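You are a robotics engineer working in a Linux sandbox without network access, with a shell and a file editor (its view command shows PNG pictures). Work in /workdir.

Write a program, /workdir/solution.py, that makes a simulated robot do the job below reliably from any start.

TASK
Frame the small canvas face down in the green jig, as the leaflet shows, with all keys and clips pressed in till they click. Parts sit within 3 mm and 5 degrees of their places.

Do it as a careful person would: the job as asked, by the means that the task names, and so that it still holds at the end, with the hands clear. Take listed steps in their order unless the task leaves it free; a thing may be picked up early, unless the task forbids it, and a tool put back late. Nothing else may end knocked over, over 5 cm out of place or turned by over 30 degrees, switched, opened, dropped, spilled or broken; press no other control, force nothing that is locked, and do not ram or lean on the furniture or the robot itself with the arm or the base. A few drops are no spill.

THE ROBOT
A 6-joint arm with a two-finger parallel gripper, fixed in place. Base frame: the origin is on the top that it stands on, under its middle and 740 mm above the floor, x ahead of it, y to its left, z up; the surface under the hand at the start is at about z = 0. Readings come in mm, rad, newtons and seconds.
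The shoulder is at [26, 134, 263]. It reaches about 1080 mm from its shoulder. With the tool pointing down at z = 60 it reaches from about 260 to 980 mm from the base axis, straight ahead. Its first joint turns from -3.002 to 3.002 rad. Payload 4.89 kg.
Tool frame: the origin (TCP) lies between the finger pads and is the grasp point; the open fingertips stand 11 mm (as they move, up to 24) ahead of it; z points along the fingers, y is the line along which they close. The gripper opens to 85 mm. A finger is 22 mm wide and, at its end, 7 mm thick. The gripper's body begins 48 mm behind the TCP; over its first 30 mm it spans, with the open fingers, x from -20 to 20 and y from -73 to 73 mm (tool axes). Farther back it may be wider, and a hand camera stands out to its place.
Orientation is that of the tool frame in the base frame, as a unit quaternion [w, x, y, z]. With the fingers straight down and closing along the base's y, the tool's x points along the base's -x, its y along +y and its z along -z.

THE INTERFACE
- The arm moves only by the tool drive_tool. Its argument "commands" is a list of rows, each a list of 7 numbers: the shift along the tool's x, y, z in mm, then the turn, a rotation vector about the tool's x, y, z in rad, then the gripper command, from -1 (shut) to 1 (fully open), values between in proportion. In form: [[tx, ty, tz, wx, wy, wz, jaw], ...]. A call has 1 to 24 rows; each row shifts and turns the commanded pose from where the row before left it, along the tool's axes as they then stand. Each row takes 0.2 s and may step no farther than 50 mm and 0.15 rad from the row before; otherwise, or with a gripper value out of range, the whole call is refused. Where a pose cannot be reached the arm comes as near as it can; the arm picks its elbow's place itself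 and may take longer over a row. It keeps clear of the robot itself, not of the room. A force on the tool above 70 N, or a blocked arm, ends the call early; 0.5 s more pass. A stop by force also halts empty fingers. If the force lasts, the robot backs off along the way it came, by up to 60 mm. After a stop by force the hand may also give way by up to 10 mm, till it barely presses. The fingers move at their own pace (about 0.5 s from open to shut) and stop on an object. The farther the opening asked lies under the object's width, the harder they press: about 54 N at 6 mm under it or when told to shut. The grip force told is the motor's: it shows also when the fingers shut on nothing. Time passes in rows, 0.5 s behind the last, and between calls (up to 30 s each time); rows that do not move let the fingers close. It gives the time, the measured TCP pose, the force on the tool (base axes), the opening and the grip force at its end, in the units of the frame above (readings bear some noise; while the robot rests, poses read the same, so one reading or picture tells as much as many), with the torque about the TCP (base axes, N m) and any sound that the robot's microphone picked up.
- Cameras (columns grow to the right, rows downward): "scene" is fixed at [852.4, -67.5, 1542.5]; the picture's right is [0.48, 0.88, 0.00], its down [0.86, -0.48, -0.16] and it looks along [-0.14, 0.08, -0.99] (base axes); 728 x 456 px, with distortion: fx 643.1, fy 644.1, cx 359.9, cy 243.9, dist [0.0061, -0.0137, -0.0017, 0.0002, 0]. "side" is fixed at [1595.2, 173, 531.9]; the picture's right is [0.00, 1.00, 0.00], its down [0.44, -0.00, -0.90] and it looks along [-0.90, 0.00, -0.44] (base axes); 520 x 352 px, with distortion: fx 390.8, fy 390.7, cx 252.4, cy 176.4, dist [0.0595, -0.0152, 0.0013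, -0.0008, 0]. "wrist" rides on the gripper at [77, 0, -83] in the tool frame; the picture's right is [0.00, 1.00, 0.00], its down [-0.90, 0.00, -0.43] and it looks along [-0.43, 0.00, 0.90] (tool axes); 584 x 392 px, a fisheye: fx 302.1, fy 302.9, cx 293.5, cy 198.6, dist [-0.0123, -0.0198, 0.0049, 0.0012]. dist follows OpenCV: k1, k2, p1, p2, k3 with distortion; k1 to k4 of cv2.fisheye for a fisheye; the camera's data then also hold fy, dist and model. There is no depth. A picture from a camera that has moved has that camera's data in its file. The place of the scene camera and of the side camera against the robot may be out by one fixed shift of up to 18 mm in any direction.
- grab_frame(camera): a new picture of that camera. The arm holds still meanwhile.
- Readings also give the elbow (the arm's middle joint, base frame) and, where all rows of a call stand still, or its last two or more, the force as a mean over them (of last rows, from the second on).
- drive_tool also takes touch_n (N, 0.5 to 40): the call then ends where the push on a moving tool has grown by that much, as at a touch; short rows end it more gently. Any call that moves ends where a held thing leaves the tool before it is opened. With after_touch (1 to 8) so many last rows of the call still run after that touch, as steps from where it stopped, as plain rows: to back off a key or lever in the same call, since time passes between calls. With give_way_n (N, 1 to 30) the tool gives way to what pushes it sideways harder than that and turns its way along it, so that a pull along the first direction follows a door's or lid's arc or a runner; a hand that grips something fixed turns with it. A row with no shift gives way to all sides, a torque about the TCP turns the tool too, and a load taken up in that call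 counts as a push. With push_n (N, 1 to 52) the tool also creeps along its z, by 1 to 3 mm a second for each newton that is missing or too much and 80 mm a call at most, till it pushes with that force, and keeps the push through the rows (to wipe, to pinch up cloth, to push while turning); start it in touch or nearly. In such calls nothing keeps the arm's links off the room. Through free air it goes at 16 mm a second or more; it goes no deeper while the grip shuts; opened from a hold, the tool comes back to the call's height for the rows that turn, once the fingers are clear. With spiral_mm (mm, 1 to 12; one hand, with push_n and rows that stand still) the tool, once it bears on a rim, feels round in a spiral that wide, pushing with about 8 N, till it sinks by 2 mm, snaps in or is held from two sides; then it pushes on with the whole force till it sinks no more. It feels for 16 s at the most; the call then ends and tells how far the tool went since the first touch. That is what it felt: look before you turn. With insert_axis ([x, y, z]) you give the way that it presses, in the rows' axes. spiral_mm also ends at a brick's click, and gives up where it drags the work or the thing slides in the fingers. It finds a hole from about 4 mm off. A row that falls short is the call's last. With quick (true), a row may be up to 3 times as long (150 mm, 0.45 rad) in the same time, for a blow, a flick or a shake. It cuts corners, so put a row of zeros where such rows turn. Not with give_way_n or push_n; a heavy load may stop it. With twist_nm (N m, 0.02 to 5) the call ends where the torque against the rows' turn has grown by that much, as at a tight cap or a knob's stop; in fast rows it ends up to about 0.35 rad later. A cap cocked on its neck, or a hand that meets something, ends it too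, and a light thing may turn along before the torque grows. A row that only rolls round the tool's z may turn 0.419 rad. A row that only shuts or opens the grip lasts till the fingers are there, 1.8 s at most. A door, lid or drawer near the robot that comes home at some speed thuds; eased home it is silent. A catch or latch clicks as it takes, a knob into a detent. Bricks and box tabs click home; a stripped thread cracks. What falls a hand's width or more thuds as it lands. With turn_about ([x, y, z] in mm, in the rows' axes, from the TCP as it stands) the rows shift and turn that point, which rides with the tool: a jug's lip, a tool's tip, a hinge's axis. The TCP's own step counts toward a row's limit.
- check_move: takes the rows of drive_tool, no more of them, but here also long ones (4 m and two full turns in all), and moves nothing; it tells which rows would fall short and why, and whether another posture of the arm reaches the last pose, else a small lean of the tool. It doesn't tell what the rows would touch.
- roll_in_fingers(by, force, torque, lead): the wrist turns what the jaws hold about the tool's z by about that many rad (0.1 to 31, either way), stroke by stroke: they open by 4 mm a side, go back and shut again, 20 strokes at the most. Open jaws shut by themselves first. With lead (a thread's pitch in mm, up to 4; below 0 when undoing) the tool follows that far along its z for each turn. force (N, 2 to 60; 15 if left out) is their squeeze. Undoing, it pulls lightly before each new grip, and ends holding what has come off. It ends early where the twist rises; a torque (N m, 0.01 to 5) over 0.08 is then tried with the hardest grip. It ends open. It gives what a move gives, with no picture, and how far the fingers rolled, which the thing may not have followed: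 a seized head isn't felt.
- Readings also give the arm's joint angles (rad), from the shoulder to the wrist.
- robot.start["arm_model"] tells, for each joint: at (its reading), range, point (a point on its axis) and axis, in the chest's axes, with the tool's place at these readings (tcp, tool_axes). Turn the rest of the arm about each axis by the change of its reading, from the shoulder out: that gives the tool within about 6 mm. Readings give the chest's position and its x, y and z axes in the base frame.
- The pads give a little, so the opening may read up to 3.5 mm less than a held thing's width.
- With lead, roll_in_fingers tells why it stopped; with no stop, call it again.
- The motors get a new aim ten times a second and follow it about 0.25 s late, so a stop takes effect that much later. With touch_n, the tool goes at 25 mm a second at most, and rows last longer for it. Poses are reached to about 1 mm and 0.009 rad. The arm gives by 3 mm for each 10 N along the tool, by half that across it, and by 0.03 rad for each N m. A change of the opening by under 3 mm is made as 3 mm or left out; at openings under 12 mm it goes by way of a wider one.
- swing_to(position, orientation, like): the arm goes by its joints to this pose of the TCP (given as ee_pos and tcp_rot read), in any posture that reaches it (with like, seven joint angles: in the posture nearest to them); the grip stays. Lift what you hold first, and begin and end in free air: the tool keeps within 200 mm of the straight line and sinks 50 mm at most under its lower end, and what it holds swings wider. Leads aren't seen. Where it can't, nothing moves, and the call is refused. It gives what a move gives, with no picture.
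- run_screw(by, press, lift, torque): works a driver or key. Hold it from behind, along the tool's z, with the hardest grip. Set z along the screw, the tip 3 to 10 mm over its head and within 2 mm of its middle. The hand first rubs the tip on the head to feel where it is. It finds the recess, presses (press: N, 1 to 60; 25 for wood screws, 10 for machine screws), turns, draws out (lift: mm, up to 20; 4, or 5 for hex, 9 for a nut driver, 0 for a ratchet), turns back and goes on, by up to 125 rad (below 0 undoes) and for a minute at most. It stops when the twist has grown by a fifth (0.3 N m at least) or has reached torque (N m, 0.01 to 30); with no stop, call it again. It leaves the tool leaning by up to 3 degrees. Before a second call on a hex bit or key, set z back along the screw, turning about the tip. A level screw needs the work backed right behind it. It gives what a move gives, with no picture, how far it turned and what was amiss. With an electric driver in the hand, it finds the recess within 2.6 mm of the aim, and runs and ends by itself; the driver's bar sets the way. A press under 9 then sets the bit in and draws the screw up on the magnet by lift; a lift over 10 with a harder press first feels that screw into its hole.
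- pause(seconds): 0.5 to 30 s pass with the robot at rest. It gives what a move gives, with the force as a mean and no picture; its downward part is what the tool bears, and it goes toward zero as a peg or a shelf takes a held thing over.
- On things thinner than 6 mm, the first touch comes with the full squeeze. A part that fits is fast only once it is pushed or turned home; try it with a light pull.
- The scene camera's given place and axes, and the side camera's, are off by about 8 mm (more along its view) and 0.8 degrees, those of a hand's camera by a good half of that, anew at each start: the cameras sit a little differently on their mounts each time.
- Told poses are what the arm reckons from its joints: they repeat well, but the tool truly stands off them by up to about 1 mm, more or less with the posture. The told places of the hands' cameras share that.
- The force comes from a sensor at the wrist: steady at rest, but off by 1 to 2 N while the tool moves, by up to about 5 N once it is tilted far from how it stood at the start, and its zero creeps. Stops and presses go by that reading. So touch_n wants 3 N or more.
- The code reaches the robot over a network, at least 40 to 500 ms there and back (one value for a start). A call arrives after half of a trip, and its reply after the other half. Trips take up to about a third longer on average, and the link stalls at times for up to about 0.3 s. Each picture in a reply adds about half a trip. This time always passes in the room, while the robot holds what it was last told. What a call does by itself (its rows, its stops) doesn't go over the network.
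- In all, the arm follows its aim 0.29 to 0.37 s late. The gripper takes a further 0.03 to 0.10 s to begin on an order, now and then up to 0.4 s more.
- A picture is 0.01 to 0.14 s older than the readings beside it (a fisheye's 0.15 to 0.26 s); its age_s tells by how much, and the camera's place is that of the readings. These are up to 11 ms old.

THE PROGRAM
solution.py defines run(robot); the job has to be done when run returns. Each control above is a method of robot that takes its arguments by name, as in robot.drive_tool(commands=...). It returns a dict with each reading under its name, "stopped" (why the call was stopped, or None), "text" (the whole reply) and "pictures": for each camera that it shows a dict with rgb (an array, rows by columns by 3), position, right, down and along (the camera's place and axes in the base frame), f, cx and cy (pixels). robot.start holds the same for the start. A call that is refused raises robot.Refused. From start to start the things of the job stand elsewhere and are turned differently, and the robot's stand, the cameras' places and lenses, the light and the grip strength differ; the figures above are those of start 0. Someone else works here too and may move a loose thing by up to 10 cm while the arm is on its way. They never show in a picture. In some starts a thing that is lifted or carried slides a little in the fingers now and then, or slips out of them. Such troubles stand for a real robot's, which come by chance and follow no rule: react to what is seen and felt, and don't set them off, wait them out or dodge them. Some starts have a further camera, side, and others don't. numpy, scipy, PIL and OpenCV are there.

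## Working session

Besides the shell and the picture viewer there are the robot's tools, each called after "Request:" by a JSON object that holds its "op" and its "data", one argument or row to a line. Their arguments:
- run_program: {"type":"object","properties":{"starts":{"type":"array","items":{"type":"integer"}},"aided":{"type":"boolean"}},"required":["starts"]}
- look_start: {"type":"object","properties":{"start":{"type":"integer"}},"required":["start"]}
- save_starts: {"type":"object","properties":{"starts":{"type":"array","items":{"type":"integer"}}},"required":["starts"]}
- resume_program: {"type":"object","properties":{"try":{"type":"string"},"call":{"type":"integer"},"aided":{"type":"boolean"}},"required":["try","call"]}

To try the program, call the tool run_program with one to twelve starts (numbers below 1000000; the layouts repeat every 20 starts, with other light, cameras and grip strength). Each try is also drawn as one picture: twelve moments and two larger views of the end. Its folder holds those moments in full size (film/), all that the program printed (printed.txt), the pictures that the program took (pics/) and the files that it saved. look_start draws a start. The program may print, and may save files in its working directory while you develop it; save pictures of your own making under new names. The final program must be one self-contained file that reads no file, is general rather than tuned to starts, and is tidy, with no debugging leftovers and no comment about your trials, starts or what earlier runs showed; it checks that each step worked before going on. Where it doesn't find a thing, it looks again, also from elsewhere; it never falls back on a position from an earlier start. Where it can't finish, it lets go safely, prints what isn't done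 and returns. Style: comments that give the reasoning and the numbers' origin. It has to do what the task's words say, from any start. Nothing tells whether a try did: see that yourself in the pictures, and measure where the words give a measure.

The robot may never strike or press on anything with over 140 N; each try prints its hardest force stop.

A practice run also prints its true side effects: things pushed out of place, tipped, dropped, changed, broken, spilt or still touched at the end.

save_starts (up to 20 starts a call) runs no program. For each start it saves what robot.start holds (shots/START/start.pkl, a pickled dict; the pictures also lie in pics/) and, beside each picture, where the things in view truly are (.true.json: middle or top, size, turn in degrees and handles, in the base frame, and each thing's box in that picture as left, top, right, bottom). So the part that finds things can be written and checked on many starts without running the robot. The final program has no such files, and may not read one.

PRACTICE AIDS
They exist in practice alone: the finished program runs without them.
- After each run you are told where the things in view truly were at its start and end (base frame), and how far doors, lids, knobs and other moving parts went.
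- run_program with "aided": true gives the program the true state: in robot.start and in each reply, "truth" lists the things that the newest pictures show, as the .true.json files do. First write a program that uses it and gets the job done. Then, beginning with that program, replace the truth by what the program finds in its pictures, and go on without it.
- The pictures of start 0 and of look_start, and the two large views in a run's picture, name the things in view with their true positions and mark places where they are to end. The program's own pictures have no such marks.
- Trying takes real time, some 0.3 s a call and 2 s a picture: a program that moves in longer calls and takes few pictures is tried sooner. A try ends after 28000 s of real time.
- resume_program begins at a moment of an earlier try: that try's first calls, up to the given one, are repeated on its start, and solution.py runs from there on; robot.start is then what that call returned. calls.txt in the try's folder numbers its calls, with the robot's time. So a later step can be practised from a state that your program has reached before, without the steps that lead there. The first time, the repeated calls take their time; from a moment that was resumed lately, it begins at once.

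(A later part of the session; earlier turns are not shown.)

```bash
cd /workdir; cat src/p6_bench*
```

```text
# ----------------------------------------------------------------------------------------
# The workplace: what stands where, looking about and getting about
# ----------------------------------------------------------------------------------------

SIGHT = np.array([-math.sin(rad(18)), 0, math.cos(rad(18))])  # middle of the view past the fingers
COUNT = {LONG: 2, SHORT: 2, RACK: 1, PICTURE: 1, KEYS: 4, CLIPS: 4}


def leaflet_boxes(pose, doubt):
    """Board, foot and the struts behind the board, grown by the doubt in their place."""
    half = BOARD_WIDTH / 2
    return [Box(pose @ BOARD, (-half, 0, -3), (half, BOARD_LENGTH, 0), doubt),
            Box(pose, (-half - doubt, -doubt, 0), (half + doubt, FOOT_DEPTH + doubt, 3)),
            Box(pose, (-half + 60, 100, 0), (half - 60, 165, 170))]


def smallest_gap(boxes, centres, radii):
    """For each pose's balls, the smallest gap to the boxes; beyond 50 mm is of no interest."""
    gap = np.full(len(centres), 50.0)
    low, high = (centres - radii[:, None]).min(0), (centres + radii[:, None]).max(0)
    for box in boxes:
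        near = np.all((low < box.pose[:3, 3] + box.extent + 12) & (high > box.pose[:3, 3] - box.extent - 12), 1)
        if near.any():
            gap = np.minimum(gap, (box.gap(centres[:, near]) - radii[near]).min(1))
    return gap


class Workplace:
    def __init__(self, robot):
        self.robot, self.arm = robot, Arm(robot)
        self.mount, self.gain = np.eye(4), 1.0
        self.jig = self.leaflet = None
        self.doubt = 15.0  # in the leaflet's place, till the camera is calibrated
        self.things = []
        self.held = self.grasp = None  # the part in the hand, and the tool's pose in its axes

    # ---- room to move

    def fixtures(self):
        """The jig, the robot's base plate and the chest behind the bench (160 high)."""
        blocks = [Box(self.jig, *np.sort([low * corner, high * corner], 0)) for corner in lattice([-1, 1], [-1, 1], [1])
                  for low, high in ((np.array([105, 125, 0]), np.array([174, 144, BLOCK_TOP])),
                                    (np.array([155, 75, 0]), np.array([174, 144, BLOCK_TOP])))]
        return blocks + [Box(self.jig, (-180, -150, 0), (180, 150, PLATE_TOP)), BASE_PLATE,
                         Box(self.jig, (-410, 472, 0), (410, 1100, 165))]

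    def boxes(self, *skip, leaflet=True):
        boxes = self.fixtures() + (leaflet_boxes(self.leaflet, self.doubt) if leaflet else [])
        return boxes + [box for thing in self.things if thing not in (*skip, self.held) for box in thing.boxes()]

    def swing_range(self, boxes):
        """How far the first joint can turn either way before the shoulder, which sticks out
        at the height of the leaflet's top, would meet something."""
        now = posture(self.arm.aim[None])[0][0, 0]
        swings = now + 0.01 * np.arange(-300, 301)
        shoulder = SHOULDER + SHOULDER_OFFSET * np.c_[-np.sin(swings), np.cos(swings), 0 * swings]
        gap = np.min([box.gap(shoulder) for box in boxes if box.pose[2, 3] + box.extent[2] > 160], 0)
        blocked = swings[gap < min(SHOULDER_RADIUS + LINK_MARGIN, gap[300] - 0.5)]
        return blocked[blocked < now].max(initial=-3), blocked[blocked > now].min(initial=3)

    def room(self, poses, opening, boxes, spare=0.0, load=np.zeros((0, 3))):
        """The smallest gap between the robot and anything else at each pose; -99 out of range.
        The hand, and the points of a load (tool frame), are taken `spare` mm larger."""
        poses = np.asarray(poses)
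        joints, links, sizes = posture(poses)
        least, most = self.swing_range(boxes)
        valid = np.flatnonzero(in_range(joints) & (joints[:, 0] > least) & (joints[:, 0] < most))
        gap = np.full(len(poses), -99.0)
        if len(valid):
            hand = np.vstack([hand_balls(opening), at_height(load, 0)])
            points = hand[:, :3] @ poses[valid, :3, :3].transpose(0, 2, 1) + poses[valid, None, :3, 3]
            centres, radii = np.concatenate([links[valid], points], 1), np.r_[sizes + LINK_MARGIN, hand[:, 3] + spare]
            height = (centres[..., 2] - radii).min(1)
            gap[valid] = np.minimum(smallest_gap(boxes, centres, radii), np.where(height < 0, height, np.inf))
            own = np.flatnonzero(hand[:, 3])
            balls = np.concatenate([links[valid, -WRIST_BALLS:], points[:, own]], 1)
            gap[valid[~clear_of_itself(links[valid], balls, np.r_[sizes[-WRIST_BALLS:], hand[own, 3]])]] = -99.0
        return gap

    def ground_at(self, point):
        """Height of what a small part would lie on there."""
        boxes = self.fixtures()[:-2] + [box for thing in self.things if not thing.kind.small and thing is not self.held
                                        for box in thing.boxes()]
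        heights = np.arange(0.0, 60.0, 0.5)
        column = np.c_[np.tile(point[:2], (len(heights), 1)), heights]
        return heights[np.min([box.gap(column) for box in boxes], 0) <= 0.01].max(initial=0.0)

    def routes(self, start, goal, hanging, room):
        """Lists of stops between two poses, the low and direct ones first: a part that slips
        should not fall far. `hanging` are the points of hand and load, in the tool frame."""
        def lifted(pose, height):
            return raised(pose, max(0.0, height - apply(pose, hanging)[:, 2].min()))

        def bearing(point):
            return math.atan2(*(point - SHOULDER)[1::-1])

        @lru_cache(None)
        def over(end, height):
            """The stop over an end; where straight up is tight, the hand backs out along its
            fingers. If the end itself is tight, the way out may be as tight."""
            pose = (start, goal)[end]
            least = min(room([pose], 0), 0) - 0.5
            stops = (lifted(pose @ shift(z=-back), height) for back in (0, 40, 80))
            tight = None
            for stop in (stop for stop in stops if room(line(pose, stop, 15.0), 0) >= least):
                if room([stop], 5) >= 0:
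                    return stop
                tight = stop if tight is None else tight
            return tight

        low = 32.0 if self.held else 56.0  # over mouldings on the bench; over clips on the frame
        middle = tool_poses(posture(np.array([start, goal]))[0].mean(0)[None])[0]
        detours = [apply(self.jig, spot) for spot in ((0, 0, 0), (260, 40, 0), (0, -130, 0), (-230, -110, 0), (380, 200, 0))]
        for heights, vias in (((low, 45, 56, 90), [None]), ((45, 70), detours), ((170, 310), [None] + detours)):
            for height in sorted({max(h, low) for h in heights}):
                for first, last in dict.fromkeys([(height, height), (low, height), (height, low)]):
                    up, top = over(0, first), over(1, last)
                    for via in vias if up is not None and top is not None else ():
                        if via is None:
                            yield [up, top]
                            continue
                        for like in (middle, start, goal):
                            attitude = turn(z=bearing(via) - bearing(like[:3, 3])) @ like
                            yield [up, lifted(moved(attitude, via + UP * min(up[2, 3], top[2, 3])), height), top]

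    def travel(self, goal):
        """Goes to a pose in free air by a way on which nothing is touched."""
        arm = self.arm
        arm.rezero()
        opening, boxes = max(arm.width, 0.0), self.boxes()
        load = self.held.points(inv(self.grasp)) if self.held else np.zeros((0, 3))
        hanging = np.vstack([finger_points(opening), load])
        step, angle = (30.0, 0.1) if self.held else (45.0, 0.13)

        def room(poses, spare):
            return self.room(poses, opening, boxes, spare, load).min()

        refusals = 0
        for stops in self.routes(arm.aim, goal, hanging, room):
            if not np.isfinite(posture(np.array(stops))[0]).all():
                continue
            # The arm lags 0.3 s and cuts corners, so it halts for a row at each.
            across = [pose for a, b in zip(stops, stops[1:]) for pose in (*glide(a, b, hanging, step, angle), b)]
            if room(across, 5) < min(0.0, room(stops[:1], 5) - 0.5, max(room(stops[-1:], 5) - 0.5, -4)):
                continue
            path = [*line(arm.aim, stops[0], 20.0), stops[0]] * int(distance(arm.aim, stops[0]) > 0.5) + across
            path += [stops[-1], *line(stops[-1], goal, 15.0)] * int(distance(stops[-1], goal) > 0.5)
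            if arm.can_follow(path):
                arm.follow(path)
                return
            refusals += 1
            if refusals > 5:
                break
        raise Failed("no clear way")

    # ---- looking

    def snap(self):
        """A picture from the hand. It is up to 0.26 s old, so the arm rests first."""
        self.arm.rest(1)
        view = View(self.robot.grab_frame(camera="wrist")["pictures"]["wrist"], self.mount, self.gain)
        view.hide_hand(self.arm.pose, self.arm.width)
        return view

    def look(self, point, span, yaw=None, slant=0.0, toward=np.zeros(3)):
        """Looks at a point from `span` mm, as nearly from above (or at that slant, toward that
        side) as the room allows, else from farther off. A yaw says which way is up in the picture."""
        poses, costs = [], []
        for heading, lean in lattice(np.radians(range(0, 360, 15)), np.radians([-68, -55, -42, -30, -18, -5, 8, 22])):
            pose = hand_pose((0, 0, 0), heading, lean)
            wanted = norm(turn_between(self.arm.aim, pose)) * 0.1 if yaw is None else 1 - math.cos(heading - yaw)
            for far in (1.0, 1.35, 1.8):
                poses.append(moved(pose, point - pose[:3, :3] @ (HAND_CAMERA + far * span * SIGHT)))
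                costs.append(abs(abs(lean + rad(18)) - slant) + wanted - toward @ pose[:3, :3] @ SIGHT + 1.2 * (far - 1))
        costs = np.where(self.room(poses, self.arm.opening, self.boxes(), 6) > 0, costs, np.inf)
        for _ in range(4):
            if not np.isfinite(costs.min()):
                break
            pose = poses[costs.argmin()]
            try:
                self.travel(pose)
                return self.snap()
            except Failed:
                if self.arm.stopped:
                    raise
                costs[[distance(pose, other) < 0.4 * span for other in poses]] = np.inf
        raise Failed("no place to look from")

    def screen(self, view):
        """Takes the leaflet out of a picture: it is as white as a key, and has clips printed on it."""
        for box in leaflet_boxes(self.leaflet, 1.5)[:2]:
            view.hide_sheet(box)
        return view

    def loose(self, kind):
        return [thing for thing in self.things if thing.kind is kind and not thing.placed and thing is not self.held]

    def update(self, view, kinds=COUNT, focus=None):
        """Brings the list of loose things up to date with what a picture shows well."""
        def well_seen(thing):
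            points = np.vstack([thing.points(), thing.point + lattice([-20, 20], [-20, 20], [0])])
            return (view.shows(view.project(points)).mean() > 0.95 and not hidden(thing.point)
                    and norm((thing.point - view.pose[:3, 3])[:2]) < 0.6 * view.pose[2, 3])

        def hidden(point):
            ray = np.linspace(point, view.pose[:3, 3], 60)
            return min(box.gap(ray).min() for box in leaflet_boxes(self.leaflet, 4) + [BASE_PLATE]) < 4

        def ruled_out(kind, point):
            sight = (point - view.pose[:3, 3]) / norm(point - view.pose[:3, 3])
            return any(norm(np.cross(thing.point - point, sight)) < 17
                       for thing in self.things if thing.placed and thing.kind is kind)

        def merge(found, sorts):
            for new in found:
                new.sure = well_seen(new)
            for old in sorted((thing for kind in sorts for thing in self.loose(kind)), key=lambda t: t is not focus):
                same = [new for new in found if new.kind is old.kind and norm(new.point - old.point) < old.kind.apart]
                if same:
                    new = same[0]
                    found.remove(new)
                    if new.sure or old is focus or new.match > old.match and not old.sure:
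                        old.pose, old.match, old.sure, old.view = new.pose, new.match, new.sure, view
                elif well_seen(old):
                    self.things.remove(old)
            self.things += found
            for kind in sorts:  # with all of a kind accounted for, poor matches are something else
                if sum(t.kind is kind and (t.placed or t.sure and t.match > 0.88) for t in self.things) >= COUNT[kind]:
                    self.things = [t for t in self.things if t not in self.loose(kind) or t.match > 0.88 or t is focus]

        self.screen(view)
        large = [kind for kind in kinds if not kind.small]
        if large:
            taken = self.fixtures()[:8] + [box for thing in self.things if thing.placed for box in thing.boxes()]
            merge(find_large(view, self.jig, large, taken), large)
        for kind in kinds:
            if kind.small:
                merge(find_small(view, self.jig, kind, self.ground_at, ruled_out), [kind])

    def survey(self, spots, span=340, **how):
        self.arm.grip(85)
        for x, y in spots:
            try:
                self.update(self.look(apply(self.jig, (x, y, 0)), span, **how))
            except Failed as trouble:
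                print("could not look at a part of the bench:", trouble)
                self.back_off()

    def back_off(self):
        """After a stop: straight up a little, so that the next way starts in free air."""
        if self.arm.stopped:
            self.arm.nudge(25 * UP, 10)

    # ---- first bearings

    def look_round(self, swing):
        """Three pictures all round from 420 mm up, well above the leaflet. Only the hand rolls:
        a swing of the arm could push the leaflet over with the shoulder."""
        arm = self.arm

        def lookout(angle, roll):
            return shift(*SHOULDER[:2]) @ turn(z=angle) @ hand_pose((520, SIDE_OFFSET, 420), roll)

        now = posture(arm.pose[None])[0][0]
        arm.move(raised(arm.aim, max(0.0, 340 - arm.aim[2, 3])))
        arm.move(lookout(now[0], -now[5]))
        rolls = np.array([-2.1, 0, 2.1]) * (1 if now[5] > 0 else -1)
        count = 1 + math.ceil(max(abs(swing - now[0]) / 0.08, abs(rolls[0] + now[5]) / 0.1))
        arm.follow([lookout(*x) for x in np.linspace((now[0], -now[5]), (swing, rolls[0]), count)])
        views = []
        for roll in rolls:
            arm.move(lookout(swing, roll))
            views.append(self.snap())
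        return views

    def get_bearings(self):
        """Finds the jig and the leaflet, and scales brightness by the bench's grey."""
        self.arm.grip(85)
        swing = posture(self.arm.pose[None])[0][0, 0]
        for _ in range(4):
            views = self.look_round(swing)
            self.jig = find_jig(views)
            if self.jig is not None:
                # From a little left of the jig the leaflet's face is seen, not its back.
                beside = math.atan2(*(self.jig[:3, 3] - SHOULDER)[1::-1]) + 0.15
                if swing <= beside + 0.1:
                    break
                swing = beside
            else:
                swing += math.copysign(0.4, 0.5 - swing)  # on toward the middle of the bench
        if self.jig is None:
            raise Failed("the jig was not found")
        around = ground_grid(self.jig, (700, 430), 6.0)
        greys = [grey[shown] for grey, shown in (view.from_above(view.channel((0, 1, 0)), around) for view in views)]
        self.gain = BENCH_GREY / np.percentile(np.concatenate(greys), 20)
        for view in views:
            view.rgb *= self.gain
        self.leaflet, _ = find_leaflet(views, self.jig)
        if apply(inv(self.jig), self.leaflet[:3, 3])[1] < 0:
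            self.jig = self.jig @ turn(z=math.pi)
        return views

    def calibrate(self, views):
        """The hand camera sits about 5 mm and half a degree off its told place. The jig's
        blocks, seen from all round, near and far, show by how much. Looks that are barred by
        the doubt in the leaflet's place are made up for once that is known better."""
        plan = [((0, 0), 300, 0, 0), ((140, 110), 150, 0.8, 0.4), ((0, 0), 270, 1.6, 0.3), ((140, -110), 150, -0.6, 0.0),
                ((0, 0), 270, -1.6, 0.3), ((140, -110), 150, -2.6, 0.4), ((0, 0), 300, -3.1, 0)]
        high, views = views, list(views)
        for _ in range(2):
            barred = []
            for (x, y), span, yaw, slant in plan:
                try:
                    views.append(self.look(apply(self.jig, (x, y, BLOCK_TOP)), span, yaw_of(self.jig) + yaw, slant))
                except Failed:
                    self.back_off()
                    barred.append(((x, y), span, yaw, slant))
            self.jig, share, change = fit_outline(JIG, self.jig, views, (8, 8, 0.7, 0, 0, 0.03),
                                                  (10, 8, 5, 3, 2, 1.5, 1.5), (5, 5, 5, 0.01, 0.01, 0.01))
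            self.mount = self.mount @ change
            self.jig[2, 3] = 0.0
            for view in views:
                view.pose = view.told @ self.mount
            self.leaflet, _ = find_leaflet(high, self.jig, self.leaflet)
            self.doubt, plan = 4.0, barred
        if share < 0.6:
            raise Failed("the camera could not be calibrated on the jig")
        return views
```

```bash
cd /workdir; cat src/p8_handling*
```

```text
# ----------------------------------------------------------------------------------------
# Handling: taking, carrying and setting down parts, and making room for that
# ----------------------------------------------------------------------------------------

Plan = namedtuple("Plan", "part grasp goal worth")
LEAST_ROOM = 0.3  # the holds and the links' balls bring their own margins
# Places to look from, in the jig's axes; from 340 mm up each shows about 450 mm square.
RIGHT_SIDE = [(60, 190), (330, 330), (470, 130), (330, -60)]
LEFT_SIDE = [(-280, 20), (-460, -10), (-250, 260)]


class Handler(Workplace):
    def __init__(self, robot):
        super().__init__(robot)
        self.leaflet_home = None
        self.source = None  # how the held part lay before it was taken
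        self.held_width = None  # what the jaws read on it, where it lies square in them
        self.release = 85.0  # the opening that frees it
        self.trim = np.eye(4)  # what the commands must differ by to put it where it is meant

    # ---- planning

    def hold_room(self, poses, grasps, boxes):
        """The room for the arm with each hold (columns) on a part at each pose (rows), and above it."""
        tools = np.asarray(poses)[:, None] @ np.array([grasp.tool for grasp in grasps]).reshape(-1, 4, 4)
        openings, gap = np.array([grasp.opening for grasp in grasps]), np.zeros(tools.shape[:2])
        for opening in set(openings):
            these = tools[:, openings == opening].reshape(-1, 4, 4)
            gaps = np.minimum(self.room(these, opening, boxes), self.room(raised(these, 45), opening, boxes, 4))
            gap[:, openings == opening] = gaps.reshape(len(tools), -1)
        return gap

    def reachable(self, part, grasps, boxes):
        """The holds with room for the arm where the part lies, best first; room adds to their worth."""
        gaps = self.hold_room([part.pose], grasps, boxes)[0]
        grasps = [g._replace(worth=g.worth + 0.06 * min(gap, 5)) for g, gap in zip(grasps, gaps) if gap > LEAST_ROOM]
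        return sorted(grasps, key=lambda grasp: -grasp.worth)

    def can_take(self, part, boxes, rough=True):
        return any(self.reachable(part, grasps_of(part, faces, []), boxes)
                   for faces in [ANY_FACES[part.kind]] + [rough_faces(part)] * rough)

    def plan(self, part, grasps, goals, boxes):
        """The best of the reachable holds that also has room at one of the goals, which are
        listed in order of liking. Little rolling of the wrist is liked too. None if there is none."""
        for first in range(0, len(grasps) if len(goals) else 0, 12):
            some = grasps[first:first + 12]
            room = self.hold_room(goals, some, boxes)
            if room.max() > LEAST_ROOM:
                tools = np.array([part.pose, *goals])[:, None] @ np.array([grasp.tool for grasp in some])
                roll = posture(tools.reshape(-1, 4, 4))[0][:, 5].reshape(tools.shape[:2])
                worth = 0.02 * (np.minimum(room, 8) - 8 - np.abs(roll[1:] - roll[0])) + [grasp.worth for grasp in some]
                worth = np.where(room > LEAST_ROOM, worth - np.linspace(0, 0.2, len(goals))[:, None], -np.inf)
                row, column = np.unravel_index(worth.argmax(), worth.shape)
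                return Plan(part, some[column], goals[row], worth.max())
        return None

    def free_spots(self, part, attitude, near, boxes):
        """Poses on the bare bench, nearest first, where the part can be taken from any side."""
        points = apply(self.jig, at_height(lattice(np.arange(-540, 541, 20), np.arange(-160, 421, 20)), 0))
        reach = norm((points - SHOULDER)[:, :2], axis=1)
        clear = np.min([box.gap(points + 8 * UP) for box in boxes], 0)
        spots, poses = [], []
        for point in sorted(points[(reach > 370) & (reach < 840) & (clear > 42)], key=lambda point: norm(point - near)):
            bearing = math.atan2(*(point - SHOULDER)[1::-1])
            if (any(norm(point - spot) < 55 for spot in spots) or
                    self.room([hand_pose(point + 30 * UP, bearing + yaw) for yaw in (-1.6, 0, 1.6)], 32, boxes).min() < 0):
                continue
            turned = [turn(z=rad(yaw)) @ attitude for yaw in (0, 30, -30, 60, -60, 90, -90, 135, -135, 180)]
            if part.kind.small:
                here = [part.kind.look.resting(pose, point) for pose in turned]
            else:
                here = [pose for pose in (level(point, yaw_of(pose)) for pose in turned)
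                        if np.all(np.abs(apply(inv(self.jig), part.points(pose))[:, :2] - BENCH_MIDDLE) < BENCH_HALF - 20)
                        and all(box.gap(part.points(pose)).min() > 20 for box in boxes)]
            spots += [point] * bool(here)
            poses += here
            if len(spots) >= 10:
                break
        return poses

    def plan_aside(self, part, boxes, avoid=(), pick=list):
        """A plan to lay a part on one of the free spots that `pick` leaves. A key is stood
        upright on the way and a clip laid on its side, where a hold allows that."""
        up = part.pose[2, :3]
        ways = [(new_up, ANY_FACES[part.kind]) for new_up in HANDY_WAYS_UP[part.kind] if new_up @ up > -0.5]
        ways.sort(key=lambda way: -way[0] @ up)
        ways += [(up, ANY_FACES[part.kind] + rough_faces(part))] * part.kind.small
        for new_up, faces in ways:
            planes = [ground_plane(part.kind, new_up, 0.9)] if part.kind.small else []
            grasps = self.reachable(part, grasps_of(part, faces, planes), boxes)
            spots = self.free_spots(part, righted(part.pose, new_up), part.point, boxes + list(avoid)) if grasps else []
            plan = spots and self.plan(part, grasps, pick(spots), boxes)
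            if plan:
                return plan
        return None

    # ---- finding a part again

    def inspect(self, part):
        """A fresh look from close by, for someone may have moved the part or its neighbours."""
        if not part.kind.small:
            self.arm.grip(85)
        view = self.look(part.point, 175 if part.kind.small else 320)
        self.update(view, [KEYS, CLIPS] if part.kind.small else COUNT, part)
        if part.view is not view:
            self.forget(part)
            self.search_near(part.point)
            raise Failed(f"a {part.kind.name} was not where it had been")
        if part.kind.small and (part.match < 0.9 or part.failures >= 1):
            self.size_up(part)

    def size_up(self, part):
        """A second look, from the side: it shows how a small part leans or hangs on something,
        and that a splash of paint is flat. After each failure another side is taken."""
        side = turn(z=2.4 * part.failures)[:3, :3] @ self.leaflet[:3, 1]
        view = self.screen(self.look(part.point, 150, slant=0.6, toward=0.4 * side))
        pose, match = fit_freely(part.kind.look, part.pose, [part.view, view])
        if match < 0.78:
            part.failures += 1
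            part.match = min(part.match, match)
            raise Failed(f"what seemed to be a {part.kind.name} does not look like one")
        part.pose, part.match = pose, match

    def forget(self, part):
        if part in self.things:
            self.things.remove(part)

    def search_near(self, point):
        self.arm.grip(85)
        self.update(self.look(point * [1, 1, 0], 340))

    def search(self, kind):
        """Looks over the bench till a part of this kind turns up: from above, then under the
        leaflet's edges, then from nearer and aslant."""
        sides = LEFT_SIDE + RIGHT_SIDE if kind in (LONG, SHORT) else RIGHT_SIDE + LEFT_SIDE
        looks = [(spot, {}) for spot in sides + [(0, 0)]]
        for edge, inward in (((220, 110, 0), -X), ((-220, 110, 0), X), ((0, -10, 0), Y), ((0, 210, 0), -Y)):
            looks.append((apply(inv(self.jig) @ self.leaflet, edge)[:2],
                          dict(span=240, slant=0.4, toward=self.leaflet[:3, :3] @ inward)))
        looks += [(spot, dict(span=260, slant=0.3)) for spot in lattice([0, 220, -220, 440, -440], [0, 190, -140, 360])]
        for spot, how in looks:
            likely = [part for part in self.loose(kind) if part.match > 0.8]
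            missing = COUNT[kind] - len(likely) - sum(thing.placed and thing.kind is kind for thing in self.things)
            untried = [part for part in self.loose(kind) if part.failures < 1]
            if untried or likely and missing <= 0:
                return
            self.survey([spot], **how)
        if not self.loose(kind):
            raise Failed(f"no {kind.name} is to be found")

    # ---- taking and setting down

    def take(self, part, grasp):
        """Looks once more from just above the part, then closes the jaws on it."""
        self.arm.grip(grasp.opening)
        hover = self.hover_height(part, grasp)
        self.travel(raised(part.pose @ grasp.tool, hover))
        view = self.screen(self.snap())
        if part.kind.small:
            pose, match = fit_solid(part.kind.look, part.pose, [view], (1.5, 1.5, 0, 0, 0, 0.1), 3)
            pose = fit_solid(part.kind.look, pose, [part.view, view], (1.5, 1.5, 0, 0, 0, 0.1))[0]
        else:
            pose, match, _ = fit_outline(part.kind.look, part.pose, [view], (1.5, 1.5, 0, 0, 0, 0.01), (3, 2, 1.5))
        if match < 0.4 or distance(pose, part.pose) > 5:
            part.failures += 0.3
            raise Failed(f"a {part.kind.name} was not where it had been")
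        part.pose = pose
        self.close_on(part, grasp)

    def hover_height(self, part, grasp):
        """How far over its hold the hand has the fingertips 12 mm above the part."""
        return part.points()[:, 2].max() + 12 - apply(part.pose @ grasp.tool, finger_points(grasp.opening))[:, 2].min()

    def close_on(self, part, grasp):
        arm, tool, hover = self.arm, part.pose @ grasp.tool, self.hover_height(part, grasp)
        arm.settle(raised(tool, hover), 0.5)
        above = arm.aim
        try:
            if arm.nudge((2.5 - hover) * UP, 3.0, touch_n=4) and arm.pose[2, 3] > tool[2, 3] + 3.5:
                raise Failed(f"the fingers met something beside a {part.kind.name}")
            arm.settle(tool, 0.4, 2.0)
            arm.grip(0)
            # The pads give, so the opening may read up to 3.5 mm short.
            if not max(grasp.width - 3.5, 0.4) < arm.width < (grasp.width + 1.5 if grasp.width else grasp.opening - 2):
                raise Failed(f"the jaws did not close on a {part.kind.name} as they should")
        except Failed:
            part.failures += 1
            arm.grip(grasp.opening)
            arm.move(above, 10)
            raise
        # Closing has centred the part and squared it to the pads; the rest is as measured.
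        off = inv(tool) @ arm.pose
        self.grasp = grasp.tool @ shift(off[0, 3], 0, off[2, 3]) @ turn(y=turn_between(np.eye(4), off)[1])
        self.held, self.source, self.release = part, part.pose, grasp.opening
        self.held_width = arm.width if grasp.width else None

    @property
    def held_pose(self):
        return self.arm.pose @ inv(self.grasp)

    def feel_hold(self):
        if self.arm.width < 0.8 or self.held_width and abs(self.arm.width - self.held_width) > 1.5:
            self.held_width = None
            raise Failed(f"a {self.held.kind.name} has slipped in the fingers")

    def bring(self, pose):
        """Carries the held part to about a pose in free air. A large part may have slid or turned
        in the plane of the pads, so it is looked at. Of a small one the camera sees too little
        to tell; there the feel of putting it in has to do."""
        self.travel(pose @ self.grasp)
        self.feel_hold()
        if not self.held.kind.small:
            closing = np.abs(self.grasp[:3, 1])
            leeway = np.r_[np.interp(closing, [0, 1], [2.5, 0.2]), np.interp(closing, [0, 1], [0.003, 0.06])]
            pose, share, _ = fit_outline(self.held.kind.look, self.held_pose, [self.snap()], leeway, (6, 4, 2, 1.5))
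            if share > 0.6:
                self.grasp = inv(pose) @ self.arm.pose

    def poise(self, pose):
        """Puts the held part exactly at a pose nearby."""
        self.arm.settle(pose @ self.grasp)
        self.trim = self.arm.aim @ inv(pose @ self.grasp)

    def guide(self, pose, step, **guard):
        """Moves the poised part on, `step` mm a row."""
        return self.arm.move(self.trim @ pose @ self.grasp, step, step / 100, **guard)

    def let_go(self):
        part, arm = self.held, self.arm
        part.pose = self.held_pose
        arm.grip(self.release)
        self.held = None
        arm.nudge(22 * UP, 8)

    def set_down(self, goal):
        self.bring(raised(goal, 14))
        self.poise(raised(goal, 14))
        self.guide(raised(goal, -1), 2.5, touch_n=4)
        self.let_go()

    def set_aside(self, part, avoid=()):
        self.inspect(part)
        plan = self.plan_aside(part, self.boxes(part), avoid)
        if not plan:
            part.failures += 1
            raise Failed(f"a {part.kind.name} is in the way and out of reach")
        self.take(part, plan.grasp)
        self.set_down(plan.goal)

    def in_the_way(self, boxes):
        return [thing for thing in self.things if not thing.placed and thing.kind is not RACK
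                and min(box.gap(thing.points()).min() for box in boxes) < 0]

    def recover(self, trouble):
        """After a failed step: the hand free, empty and in the air, and a lost part looked for."""
        arm, part = self.arm, self.held
        if not part:
            return self.back_off()
        part.pose = self.held_pose
        arm.nudge((15 + GIVE * max(arm.force[2], 0)) * UP, 5)
        if arm.width < 0.8 or "left the tool" in trouble:
            self.held = None
            self.forget(part)
            self.search_near(part.point)
        else:
            part.failures += 0.5
            self.put_back()

    def put_back(self):
        """Lays the held part on a free spot, the same side up as before, or where it was."""
        part = self.held
        goals = self.free_spots(part, righted(part.pose, self.source[2, :3]), part.point, self.boxes()) + [self.source]
        room = self.room(np.array(goals) @ self.grasp, self.release, self.boxes(), -1)
        for goal in [goal for goal, gap in zip(goals, room) if gap > 0][:3] + [self.source]:
            try:
                return self.set_down(goal)
            except Failed:
                if self.arm.stopped:
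                    raise
        raise Failed(f"there is no way to set the {part.kind.name} down")

    # ---- the leaflet

    def locate_leaflet(self):
        """Looks at the leaflet from in front."""
        self.arm.grip(85)
        for x, span in ((60, 330), (150, 300), (0, 380)):
            try:
                view = self.look(apply(self.leaflet @ BOARD, (x, 130, 0)), span, slant=0.7, toward=self.leaflet[:3, 1])
            except Failed:
                self.back_off()
                continue
            pose, share = find_leaflet([view], self.jig, self.leaflet)
            if share > 0.7:
                self.leaflet = pose
                return

    def leaflet_places(self):
        """Other places for the leaflet: square behind the jig, or turned as it is now."""
        now = inv(self.jig) @ self.leaflet
        places = [level((x, y, 0), yaw) for x, y, yaw in
                  lattice(np.arange(-80, 201, 15), np.arange(170, 276, 15), np.radians([-6, 0, 6]))]
        places += [shift(x, y) @ now for x, y in lattice(np.arange(-90, 151, 15), np.arange(-60, 61, 15))]
        return self.jig @ np.array(places)

    def leaflet_ways(self, places):
        """Ways to the places, straight or round one corner: [(cost, stops)], shortest first."""
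        now, ways = inv(self.jig) @ self.leaflet, []
        for place in inv(self.jig) @ places:
            cost = distance(now, place) + 150 * norm(turn_between(now, place))
            ways.append((cost, [place]))
            for corner in ((now[0, 3], place[1, 3], 0), (place[0, 3], now[1, 3], 0)):
                if min(norm(corner - now[:3, 3]), norm(corner - place[:3, 3])) > 20:
                    ways.append((cost + 30, [moved(place, corner), place]))
        return [(cost, [self.jig @ stop for stop in stops]) for cost, stops in sorted(ways, key=lambda way: way[0])]

    def leaflet_path(self, stops, step):
        return [pose for a, b in zip([self.leaflet] + stops, stops) for pose in line(a, b, step, step / 500)]

    def swept(self, stops):
        return [Box(pose, (-BOARD_WIDTH / 2, 0, 0), (BOARD_WIDTH / 2, FOOT_DEPTH, 30))
                for pose in [self.leaflet] + self.leaflet_path(stops, 20)]

    def run_into(self, swept):
        """The loose parts that the leaflet would come too near to; it may move off from one."""
        gaps = [(thing, [box.gap(thing.points()).min() for box in swept])
                for thing in self.things if not thing.placed and norm(thing.point - swept[0].pose[:3, 3]) < 600]
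        return [thing for thing, gap in gaps if min(gap) < min(6, gap[0] - 1)]

    def leaflet_grasp(self, stops):
        """A hold on the board's top edge that the arm can keep all the way, or None."""
        path = [self.leaflet] + self.leaflet_path(stops, 40)
        others = self.boxes(leaflet=False)
        tools = np.array([BOARD @ shift(x, BOARD_LENGTH - 24 + finger_reach(3), -1.5) @ turn(x=math.pi / 2) @ turn(z=flip)
                          for x in (80, 30, 130, -20, 180) for flip in (0, math.pi)])
        room = np.min([self.room(pose @ tools @ shift(z=-back), 40, others + leaflet_boxes(pose, 0))
                       for pose in path for back in (0, 50)], 0)
        return tools[(np.minimum(room, 10) - 0.3 * np.arange(len(tools))).argmax()] if room.max() > 1 else None

    def shift_leaflet(self, places, helps, part=None):
        """Slides the leaflet to the nearest of the places that `helps`, judged by the boxes of
        all things with the leaflet there. The `part` that it is done for is not among these."""
        self.locate_leaflet()
        fixed = self.fixtures() + [box for thing in self.things if thing.kind is RACK for box in thing.boxes()]
        body = np.vstack([box.points(30) for box in leaflet_boxes(np.eye(4), 0)])

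        def clearance(poses):
            points = np.vstack([apply(pose, body) for pose in poses])
            return np.array([box.gap(points).min() for box in fixed])

        least = np.minimum(np.minimum(clearance([self.leaflet]), clearance([self.leaflet_home])) - 1, 4)
        verdicts, best = {}, None
        for cost, stops in self.leaflet_ways(places):
            if best and cost > best[0]:
                break
            if not verdicts.get(stops[-1].tobytes(), True) or any(clearance(self.leaflet_path(stops, 30)) < least):
                continue
            moving = self.run_into(self.swept(stops))
            cost += sum(70 if thing.kind.small else 200 for thing in moving)
            if best and cost > best[0]:
                continue
            place = stops[-1].tobytes()
            if place not in verdicts:
                verdicts[place] = helps(self.boxes(part, *moving, leaflet=False) + leaflet_boxes(stops[-1], 8))
            if verdicts[place] and self.leaflet_grasp(stops) is not None:
                best = cost, stops
        if not best:
            raise Failed("there is no better place for the leaflet")
        self.slide_leaflet(best[1])

    def slide_leaflet(self, stops):
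        """The leaflet stays on the bench all the way, so it cannot be dropped."""
        arm = self.arm
        swept, after = self.swept(stops), leaflet_boxes(stops[-1], 8)
        # Parts that it would run into or hem in go first; one that cannot be taken is pushed along.
        hemmed = [thing for thing in self.in_the_way([Box(stops[-1], (-300, -80, 0), (300, 260, 50))]) if thing.kind.small
                  and not self.can_take(thing, self.boxes(thing, leaflet=False) + after, rough=False)]
        for thing in dict.fromkeys(self.run_into(swept) + hemmed):
            if thing.failures < 2 and thing.kind is not RACK and self.plan_aside(thing, self.boxes(thing), swept + after):
                self.set_aside(thing, swept + after)
        tool = self.leaflet_grasp(stops)
        if tool is None:
            raise Failed("the leaflet is out of reach")
        arm.grip(40)
        self.travel(self.leaflet @ tool @ shift(z=-50))
        try:
            if arm.move(self.leaflet @ tool, 4, touch_n=4):
                raise Failed("the fingers met the leaflet")
            arm.grip(0)
            if not 1 < arm.width < 6:
                raise Failed("the jaws did not close on the leaflet")
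            tool = inv(self.leaflet) @ arm.aim
            try:
                if arm.follow(np.array(self.leaflet_path(stops, 5)) @ tool, touch_n=12):
                    raise Failed("the leaflet met something")
            finally:
                foot = arm.pose @ inv(tool)
                self.leaflet = level(foot[:3, 3] * [1, 1, 0], yaw_of(foot))
        finally:
            arm.grip(40)
            arm.move(arm.aim @ shift(z=-50), 10)
        self.locate_leaflet()
```

```bash
cd /workdir; cat src/p9_job*
```

```text
# ----------------------------------------------------------------------------------------
# The job, in the leaflet's order: long mouldings, short ones, keys, canvas, clips
# ----------------------------------------------------------------------------------------

TRIES = 12  # for each part
FORCES = (8, 14, 20, 27, 35, 43, 50)  # N; push fits take up to 45


class Seat:
    """Where a part belongs, in the axes of the jig or of the frame."""

    def __init__(self, kind, pose):
        self.kind, self.pose = kind, pose
        self.part, self.done, self.tries = None, False, 0

    def vacate(self):
        self.part.placed = False
        self.part.failures += 0.5
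        self.part, self.done = None, False


def all_seats():
    x, y = (FRAME_LENGTH - MOULDING_WIDTH) / 2, (FRAME_WIDTH - MOULDING_WIDTH) / 2  # the middle lines
    sides = [turn(z=rad(angle)) @ shift(y=-off) for angle, off in ((180, y), (0, y), (90, x), (-90, x))]
    seats = [Seat(kind, raised(side, PLATE_TOP)) for kind, side in zip((LONG, LONG, SHORT, SHORT), sides)]
    seats += [Seat(KEYS, level((x * i, y * j, FRAME_TOP - KEY_HEIGHT / 2), -i * j * rad(45)))
              for i, j in ((1, 1), (-1, -1), (1, -1), (-1, 1))]
    seats += [Seat(PICTURE, shift(z=PLATE_TOP + LIP_HEIGHT))]
    return seats + [Seat(CLIPS, side @ level((0, HOLE_OFFSET, FRAME_TOP), rad(90))) for side in sides]


class Framer(Handler):
    def __init__(self, robot):
        super().__init__(robot)
        self.seats = all_seats()
        self.frame = None  # once laid, it has 0.8 mm of play each way in the jig

    def place_of(self, seat):
        return (self.jig if seat.kind in (LONG, SHORT) else self.frame) @ seat.pose

    # ---- getting a part into the hand

    def goals(self, seat):
        """Where a part may be let go. Keys and canvas fit either way round, and a clip can be
        turned once it is in its hole. A key is held by its upper half, so it goes half in."""
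        turns = {KEYS: (0, 180), PICTURE: (0, 180), CLIPS: sorted(range(-165, 181, 15), key=abs)}
        place = raised(self.place_of(seat), {KEYS: KEY_HEIGHT / 2 + 1, CLIPS: 1.5}.get(seat.kind, 0))
        return [place @ turn(z=rad(angle)) for angle in turns.get(seat.kind, [0])]

    def plan_fitting(self, part, seat, boxes):
        grasps = self.reachable(part, grasps_of(part, *FITTING_FACES[part.kind]), boxes)
        return self.plan(part, grasps, self.goals(seat), boxes)

    def seat_holds(self, pose, seat, boxes):
        """The holds that a part lying this way up offers and that have room at the seat."""
        grasps = grasps_of(Thing(seat.kind, pose, 1.0, None), *FITTING_FACES[seat.kind])
        return [g for g, gap in zip(grasps, self.hold_room(self.goals(seat), grasps, boxes).max(0)) if gap > LEAST_ROOM]

    def plan_two_goes(self, part, seat, boxes):
        """A plan to lay the part where it can then be taken as the seat needs it, even if it
        comes to lie a little askew. Failing that, any open spot is a step forward."""
        def handy(spots):
            holds = self.seat_holds(spots[0], seat, boxes)
            turned = [[moved(turn(z=angle) @ spot, spot[:3, 3]) for spot in spots] for angle in (-0.12, 0.12)]
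            room = np.min([self.hold_room(poses, holds, boxes).max(1, initial=0) for poses in turned], 0)
            return [spot for spot, gap in zip(spots, room) if gap > LEAST_ROOM]

        plan = self.plan_aside(part, boxes, pick=handy)
        if plan or not self.seat_is_open(part, seat, boxes):
            return plan
        return self.plan_aside(part, boxes, pick=lambda spots: [s for s in spots if distance(s, part.pose) > 50])

    def seat_is_open(self, part, seat, boxes):
        return bool(self.seat_holds(righted(part.pose, HANDY_WAYS_UP[part.kind][0]), seat, boxes))

    def frame_in_reach(self, boxes):
        """Whether an upright hand has room over each corner and side of the frame."""
        return all(self.room([hand_pose(apply(self.jig, (x, y, 95)), yaw) for yaw in np.radians(range(0, 360, 45))],
                             46, boxes, 5).max() > 5 for x, y in lattice([-138, 0, 138], [-108, 108]))

    def make_way(self, part, seat):
        """Moves whatever keeps the hand from a part: a neighbour, else the leaflet."""
        def possible(boxes):
            return self.can_take(part, boxes) and self.seat_is_open(part, seat, boxes)

        around = [Box(pose, (-60, -60, -60), (60, 60, 60), 60) for pose in (part.pose, self.place_of(seat))]
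        near = sorted((thing for thing in self.in_the_way(around) if thing is not part and thing.failures < 2),
                      key=lambda thing: min(box.gap(thing.points()).min() for box in part.boxes()))
        for thing in near:
            if possible(self.boxes(part, thing)) and self.plan_aside(thing, self.boxes(thing), around):
                return self.set_aside(thing, around)
        if possible(self.boxes(part, leaflet=False)):
            return self.shift_leaflet(self.leaflet_places(), lambda b: self.frame_in_reach(b) and possible(b), part)
        if near and possible(self.boxes(part, *near, leaflet=False)):
            return self.set_aside(near[0], around)
        part.failures += 1
        raise Failed(f"a {part.kind.name} cannot be taken where it lies")

    def fetch(self, seat):
        """Takes a part with a hold that suits the seat, and returns the pose it is to get."""
        def promise(part):
            plan = self.plan_fitting(part, seat, self.boxes(part))
            return min(part.match, 0.8) + 0.02 * part.sure - 0.1 * part.failures + (0.03 * (1 + plan.worth) if plan else 0)

        for _ in range(5):
            self.search(seat.kind)
            room = [Box(self.place_of(seat), low, high, 5) for low, high in seat.kind.boxes]
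            strays = sorted(self.in_the_way(room), key=lambda thing: thing.kind is seat.kind)
            if strays and strays[0].kind is not seat.kind:
                self.set_aside(strays[0])
                continue
            part = strays[0] if strays else max(self.loose(seat.kind), key=promise)
            self.inspect(part)
            plan = self.plan_fitting(part, seat, self.boxes(part))
            if plan:
                self.take(part, plan.grasp)
                return plan.goal
            plan = self.plan_two_goes(part, seat, self.boxes(part))
            if plan:
                self.take(part, plan.grasp)
                self.set_down(plan.goal)
            else:
                self.make_way(part, seat)
        raise Failed(f"no {seat.kind.name} could be taken as it is needed")

    # ---- putting parts in; each is true if the part is down in its place

    def height_over(self, goal):
        return self.held_pose[2, 3] - goal[2, 3]

    def lay_moulding(self, goal):
        """The blocks leave 0.8 mm at each end, so the moulding is led along what is there."""
        def at(along, inward, up, tilt=0.0):
            return goal @ shift(along, inward, up) @ turn(y=rad(tilt))

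        if any(seat.part and seat.kind is not self.held.kind for seat in self.seats[:4]):
            # Down to just over the blocks outside its place, in against the mitres, then down.
            self.bring(at(0, -3, 31))
            self.poise(at(0, -3, 28))
            if self.guide(at(0, -3, 13), 3, touch_n=4) and self.height_over(goal) > 16:
                return False
            self.guide(at(0, 0.8, 13), 1)
            self.guide(at(0, 0.8, 0), 2, touch_n=12)
            if self.height_over(goal) > 3:
                return False
            self.guide(at(0, 0, 0), 2)
        else:
            # One end dips in and bears on its block; then the other end clears the block there.
            self.bring(at(-5, 2, 35, 3.5))
            self.poise(at(-5, 2, 30, 3.5))
            if self.guide(at(-5, 2, 13, 3.5), 3, touch_n=4) and self.height_over(goal) > 16:
                return False
            self.guide(at(1, 2, 13, 3.5), 1)
            self.guide(at(1.8, 2, 1), 2)
            if self.height_over(goal) > 3.5:
                return False
            self.guide(at(0, -1.2, 0.5), 1)
            self.guide(at(0, -0.5, 0), 1)
        return True

    def sink(self, goal, start, end, enough, force):
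        """Lowers the held part from `start` to `end` mm over its goal. If it bears on a rim
        while more than `enough` too high, it feels round for the opening."""
        self.poise(raised(goal, start))
        self.guide(raised(goal, end), 1.5, touch_n=4)
        if self.height_over(goal) > enough:
            self.arm.push(force, spiral=4)
        self.feel_hold()
        return self.height_over(goal) <= enough

    def set_key(self, goal):
        """With the key 25 mm over the slot the camera sees both, so that its own error drops out."""
        self.bring(raised(goal, KEY_HEIGHT / 2 + 24))
        slot, share, _ = fit_outline(SLOT, raised(goal, -1), [self.snap()], (1, 1, 0, 0, 0, 0.01), (2.5, 2, 1.5))
        return self.sink(raised(slot, 1) if share > 0.5 else goal, KEY_HEIGHT / 2 + 6, 0.5, 4, 10)

    def lay_canvas(self, goal):
        self.bring(raised(goal, CANVAS_HEIGHT + 10))
        return self.sink(goal, CANVAS_HEIGHT + 4, -1, 4, 8)

    def stand_clip(self, goal):
        self.bring(raised(goal, PIN_LENGTH + 14))
        return self.sink(goal, PIN_LENGTH + 5, 0.5, 4, 6)

    # ---- finishing and checking

    def check_frame(self, seat=None):
        """Looks whether each moulding that was laid lies in its place, and where the frame is."""
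        self.arm.grip(85)
        view = self.look(apply(self.jig, (0, 0, FRAME_TOP)), 310)
        keyed = any(seat.part for seat in self.seats if seat.kind is KEYS)
        amiss = []
        for seat in [seat for seat in self.seats[:4] if seat.part and not keyed]:
            place = self.place_of(seat)
            pose, share, _ = fit_outline(seat.kind.look, place, [view], (2, 2, 0, 0, 0, 0.01), (4, 3, 2, 1.5))
            seat.part.pose = pose
            if share < 0.45 or distance(pose, place) > 2.5 or norm(turn_between(pose, place)) > rad(1):
                amiss.append(seat.kind.name)
                seat.vacate()
        self.update(view)
        if amiss:
            raise Failed(f"a {amiss[0]} does not lie in its place")
        if all(seat.part for seat in self.seats[:4]):
            self.frame, _, _ = fit_outline(FRAME, self.jig, [view], (0.8, 0.8, 0, 0, 0, 0.004), (3, 2, 1.5))

    def press(self, top):
        """Presses on a point with the shut fingertips, harder step by step, till a click is
        heard. Returns whether it was, and how far above the point the fingertips ended."""
        arm = self.arm
        arm.grip(0)
        tools = np.array([hand_pose(top + finger_reach(0) * UP, yaw) for yaw in np.radians(range(0, 360, 15))])
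        room = self.room(raised(tools, 3), 0, self.boxes())
        tool = tools[np.argmin([norm(turn_between(arm.aim, tool)) + 9 * (gap <= 0) for tool, gap in zip(tools, room)])]
        self.travel(raised(tool, 18))
        arm.settle(raised(tool, 18), 0.5)
        before = arm.clicks
        arm.nudge(-18 * UP, 2.5, touch_n=4)
        for force in FORCES:
            # What stands high is cocked or beside its place, and only gets a light push.
            if arm.clicks > before or force > 15 and arm.pose[2, 3] > tool[2, 3] + 4:
                break
            arm.push(force)
        height = arm.pose[2, 3] - tool[2, 3]
        arm.nudge((20 + GIVE * max(arm.force[2], 0)) * UP, 8)
        return arm.clicks > before, height

    def press_key(self, seat):
        top = apply(self.place_of(seat), KEY_HEIGHT / 2 * UP)
        clicked, height = self.press(top)
        if clicked and height < 2:
            return
        self.arm.grip(85)
        view = self.look(top, 160)
        _, share, _ = fit_outline(KEY_FACE, self.place_of(seat), [view], (1, 1, 0, 0, 0, 0.02), (2.5, 2, 1.5))
        if share < 0.5 or height > 4:
            seat.vacate()
            self.update(view, [KEYS])
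            raise Failed("a key is not in its slot")
        if height > 0.3:  # flush after the hardest push, it has clicked before or unheard
            raise Failed("a key did not click")

    def check_canvas(self, seat):
        self.arm.grip(85)
        place = self.place_of(seat)
        view = self.look(place[:3, 3], 300)
        pose, share, _ = fit_outline(CANVAS, place, [view], (2, 2, 3, 0.03, 0.03, 0.01), (4, 3, 2, 1.5))
        if share < 0.6 or distance(pose, place) > 3 or norm(turn_between(pose, place)) > rad(1.5):
            seat.vacate()
            self.update(view)
            raise Failed("the canvas does not lie in the frame")

    def turn_clip(self, seat, heading):
        """Takes the standing clip by its knob, the fingertips above its tab, and turns it."""
        part, place, arm = seat.part, raised(self.place_of(seat), 1), self.arm
        part.pose = level(place[:3, 3], heading)
        grasps = [Grasp(hand_pose((3 + finger_reach(KNOB_WIDTH)) * UP, yaw), 26, KNOB_WIDTH, 1.0)
                  for yaw in np.radians(range(0, 360, 30))]
        plan = self.plan(part, self.reachable(part, grasps, self.boxes(part)), [place], self.boxes(part))
        if not plan:
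            raise Failed("there is no room to turn a clip")
        arm.grip(plan.grasp.opening)
        self.travel(raised(part.pose @ plan.grasp.tool, self.hover_height(part, plan.grasp)))
        self.close_on(part, plan.grasp)
        try:
            arm.follow(glide(arm.aim, place @ inv(part.pose) @ arm.aim, finger_points(KNOB_WIDTH), 5, 0.12))
        finally:
            self.let_go()

    def press_clip(self, seat):
        """The tab is turned over the canvas first, for a clip that has clicked is fast."""
        place = self.place_of(seat)
        for _ in range(4):
            view = self.look(place[:3, 3], 150)
            heading, clearness = tab_heading(view, place[:3, 3])
            if clearness < 1.3:
                seat.vacate()
                self.update(view, [CLIPS])
                raise Failed("a clip does not stand in its hole")
            if norm(turn_between(level(UP, heading), place)) < rad(2.5):
                break
            self.turn_clip(seat, heading)
        else:
            raise Failed("a clip's tab does not point inward")
        seat.part.pose = place
        clicked, height = self.press(place[:3, 3] + KNOB_TOP * UP)
        if not clicked and not -2 < height < 0:  # before the click it stands a millimetre higher
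            raise Failed("a clip did not click")

    def fill(self, seat):
        put_in, finish = {LONG: (self.lay_moulding, self.check_frame), SHORT: (self.lay_moulding, self.check_frame),
                          KEYS: (self.set_key, self.press_key), PICTURE: (self.lay_canvas, self.check_canvas),
                          CLIPS: (self.stand_clip, self.press_clip)}[seat.kind]
        if not seat.part:
            if seat.kind is PICTURE:
                self.check_frame()  # the keys have drawn the frame together
            goal = self.fetch(seat)
            for _ in range(2):
                if put_in(goal):
                    break
                self.arm.nudge(15 * UP, 5)
            else:
                raise Failed(f"a {seat.kind.name} did not go into its place")
            seat.part, self.held.placed = self.held, True
            self.let_go()
            seat.part.pose = goal if seat.kind is CLIPS else self.place_of(seat)
        finish(seat)
        seat.done = True

    # ---- the whole job

    def set_up(self):
        self.calibrate(self.get_bearings())
        self.leaflet_home = self.leaflet
        self.survey(RIGHT_SIDE)

    def free_shoulder(self):
        """The leaflet may stand so near the robot that the arm cannot swing to the mouldings."""
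        hands = np.array([hand_pose(apply(self.jig, (x, y, 100)), 0) for x, y in ((-500, -80), (-400, 120))])
        needed = np.nanmin(posture(hands)[0][:, 0])
        if self.swing_range(self.boxes())[0] > needed:
            self.shift_leaflet(self.leaflet_places(), lambda b: self.swing_range(b)[0] < needed and self.frame_in_reach(b))

    def put_leaflet_back(self):
        if distance(self.leaflet, self.leaflet_home) > 15:
            self.shift_leaflet(self.leaflet_home[None], lambda boxes: True)

    def persist(self, step, tries):
        """Repeats a step till it works, with the hand made free between the tries."""
        trouble = None
        for _ in range(tries):
            try:
                if trouble:
                    self.recover(trouble)
                return step()
            except Failed as failure:
                trouble = str(failure)
                print("trying again:", trouble)
        raise Failed(trouble)

    def next_part(self):
        seat = next(seat for seat in self.seats if not seat.done)
        seat.tries += 1
        if seat.tries <= TRIES:
            self.fill(seat)

    def assemble(self):
        self.persist(self.set_up, 3)
        self.persist(self.free_shoulder, 4)
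        self.survey(LEFT_SIDE)
        while not all(seat.done for seat in self.seats):
            self.persist(self.next_part, TRIES)
            if any(seat.tries > TRIES for seat in self.seats):
                raise Failed("a part keeps coming out of its place")

    def withdraw(self):
        """Leaves the hand empty, open and well above the work."""
        arm = self.arm
        if self.held:
            try:
                self.recover("")
            except Failed:
                if self.held:  # straight down onto whatever is there, so that it does not fall
                    arm.nudge(-self.held_pose[2, 3] * UP, 3, touch_n=4)
                    self.let_go()
        self.back_off()
        if self.leaflet_home is not None:
            try:
                self.persist(self.put_leaflet_back, 4)
            except Failed:
                print("not done: the leaflet is not back in its place")
            arm.grip(85)
            self.look(self.jig[:3, 3], 360)


def run(robot):
    framer = Framer(robot)
    try:
        framer.assemble()
    except Failed as trouble:
        print("giving up:", trouble)
    try:
        framer.withdraw()
    except Failed as trouble:
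        print("the hand stays where it is:", trouble)
    missing = [seat.kind.name for seat in framer.seats if not seat.done]
    print("not done: " + ", ".join(missing) if missing else "the canvas is framed")
```

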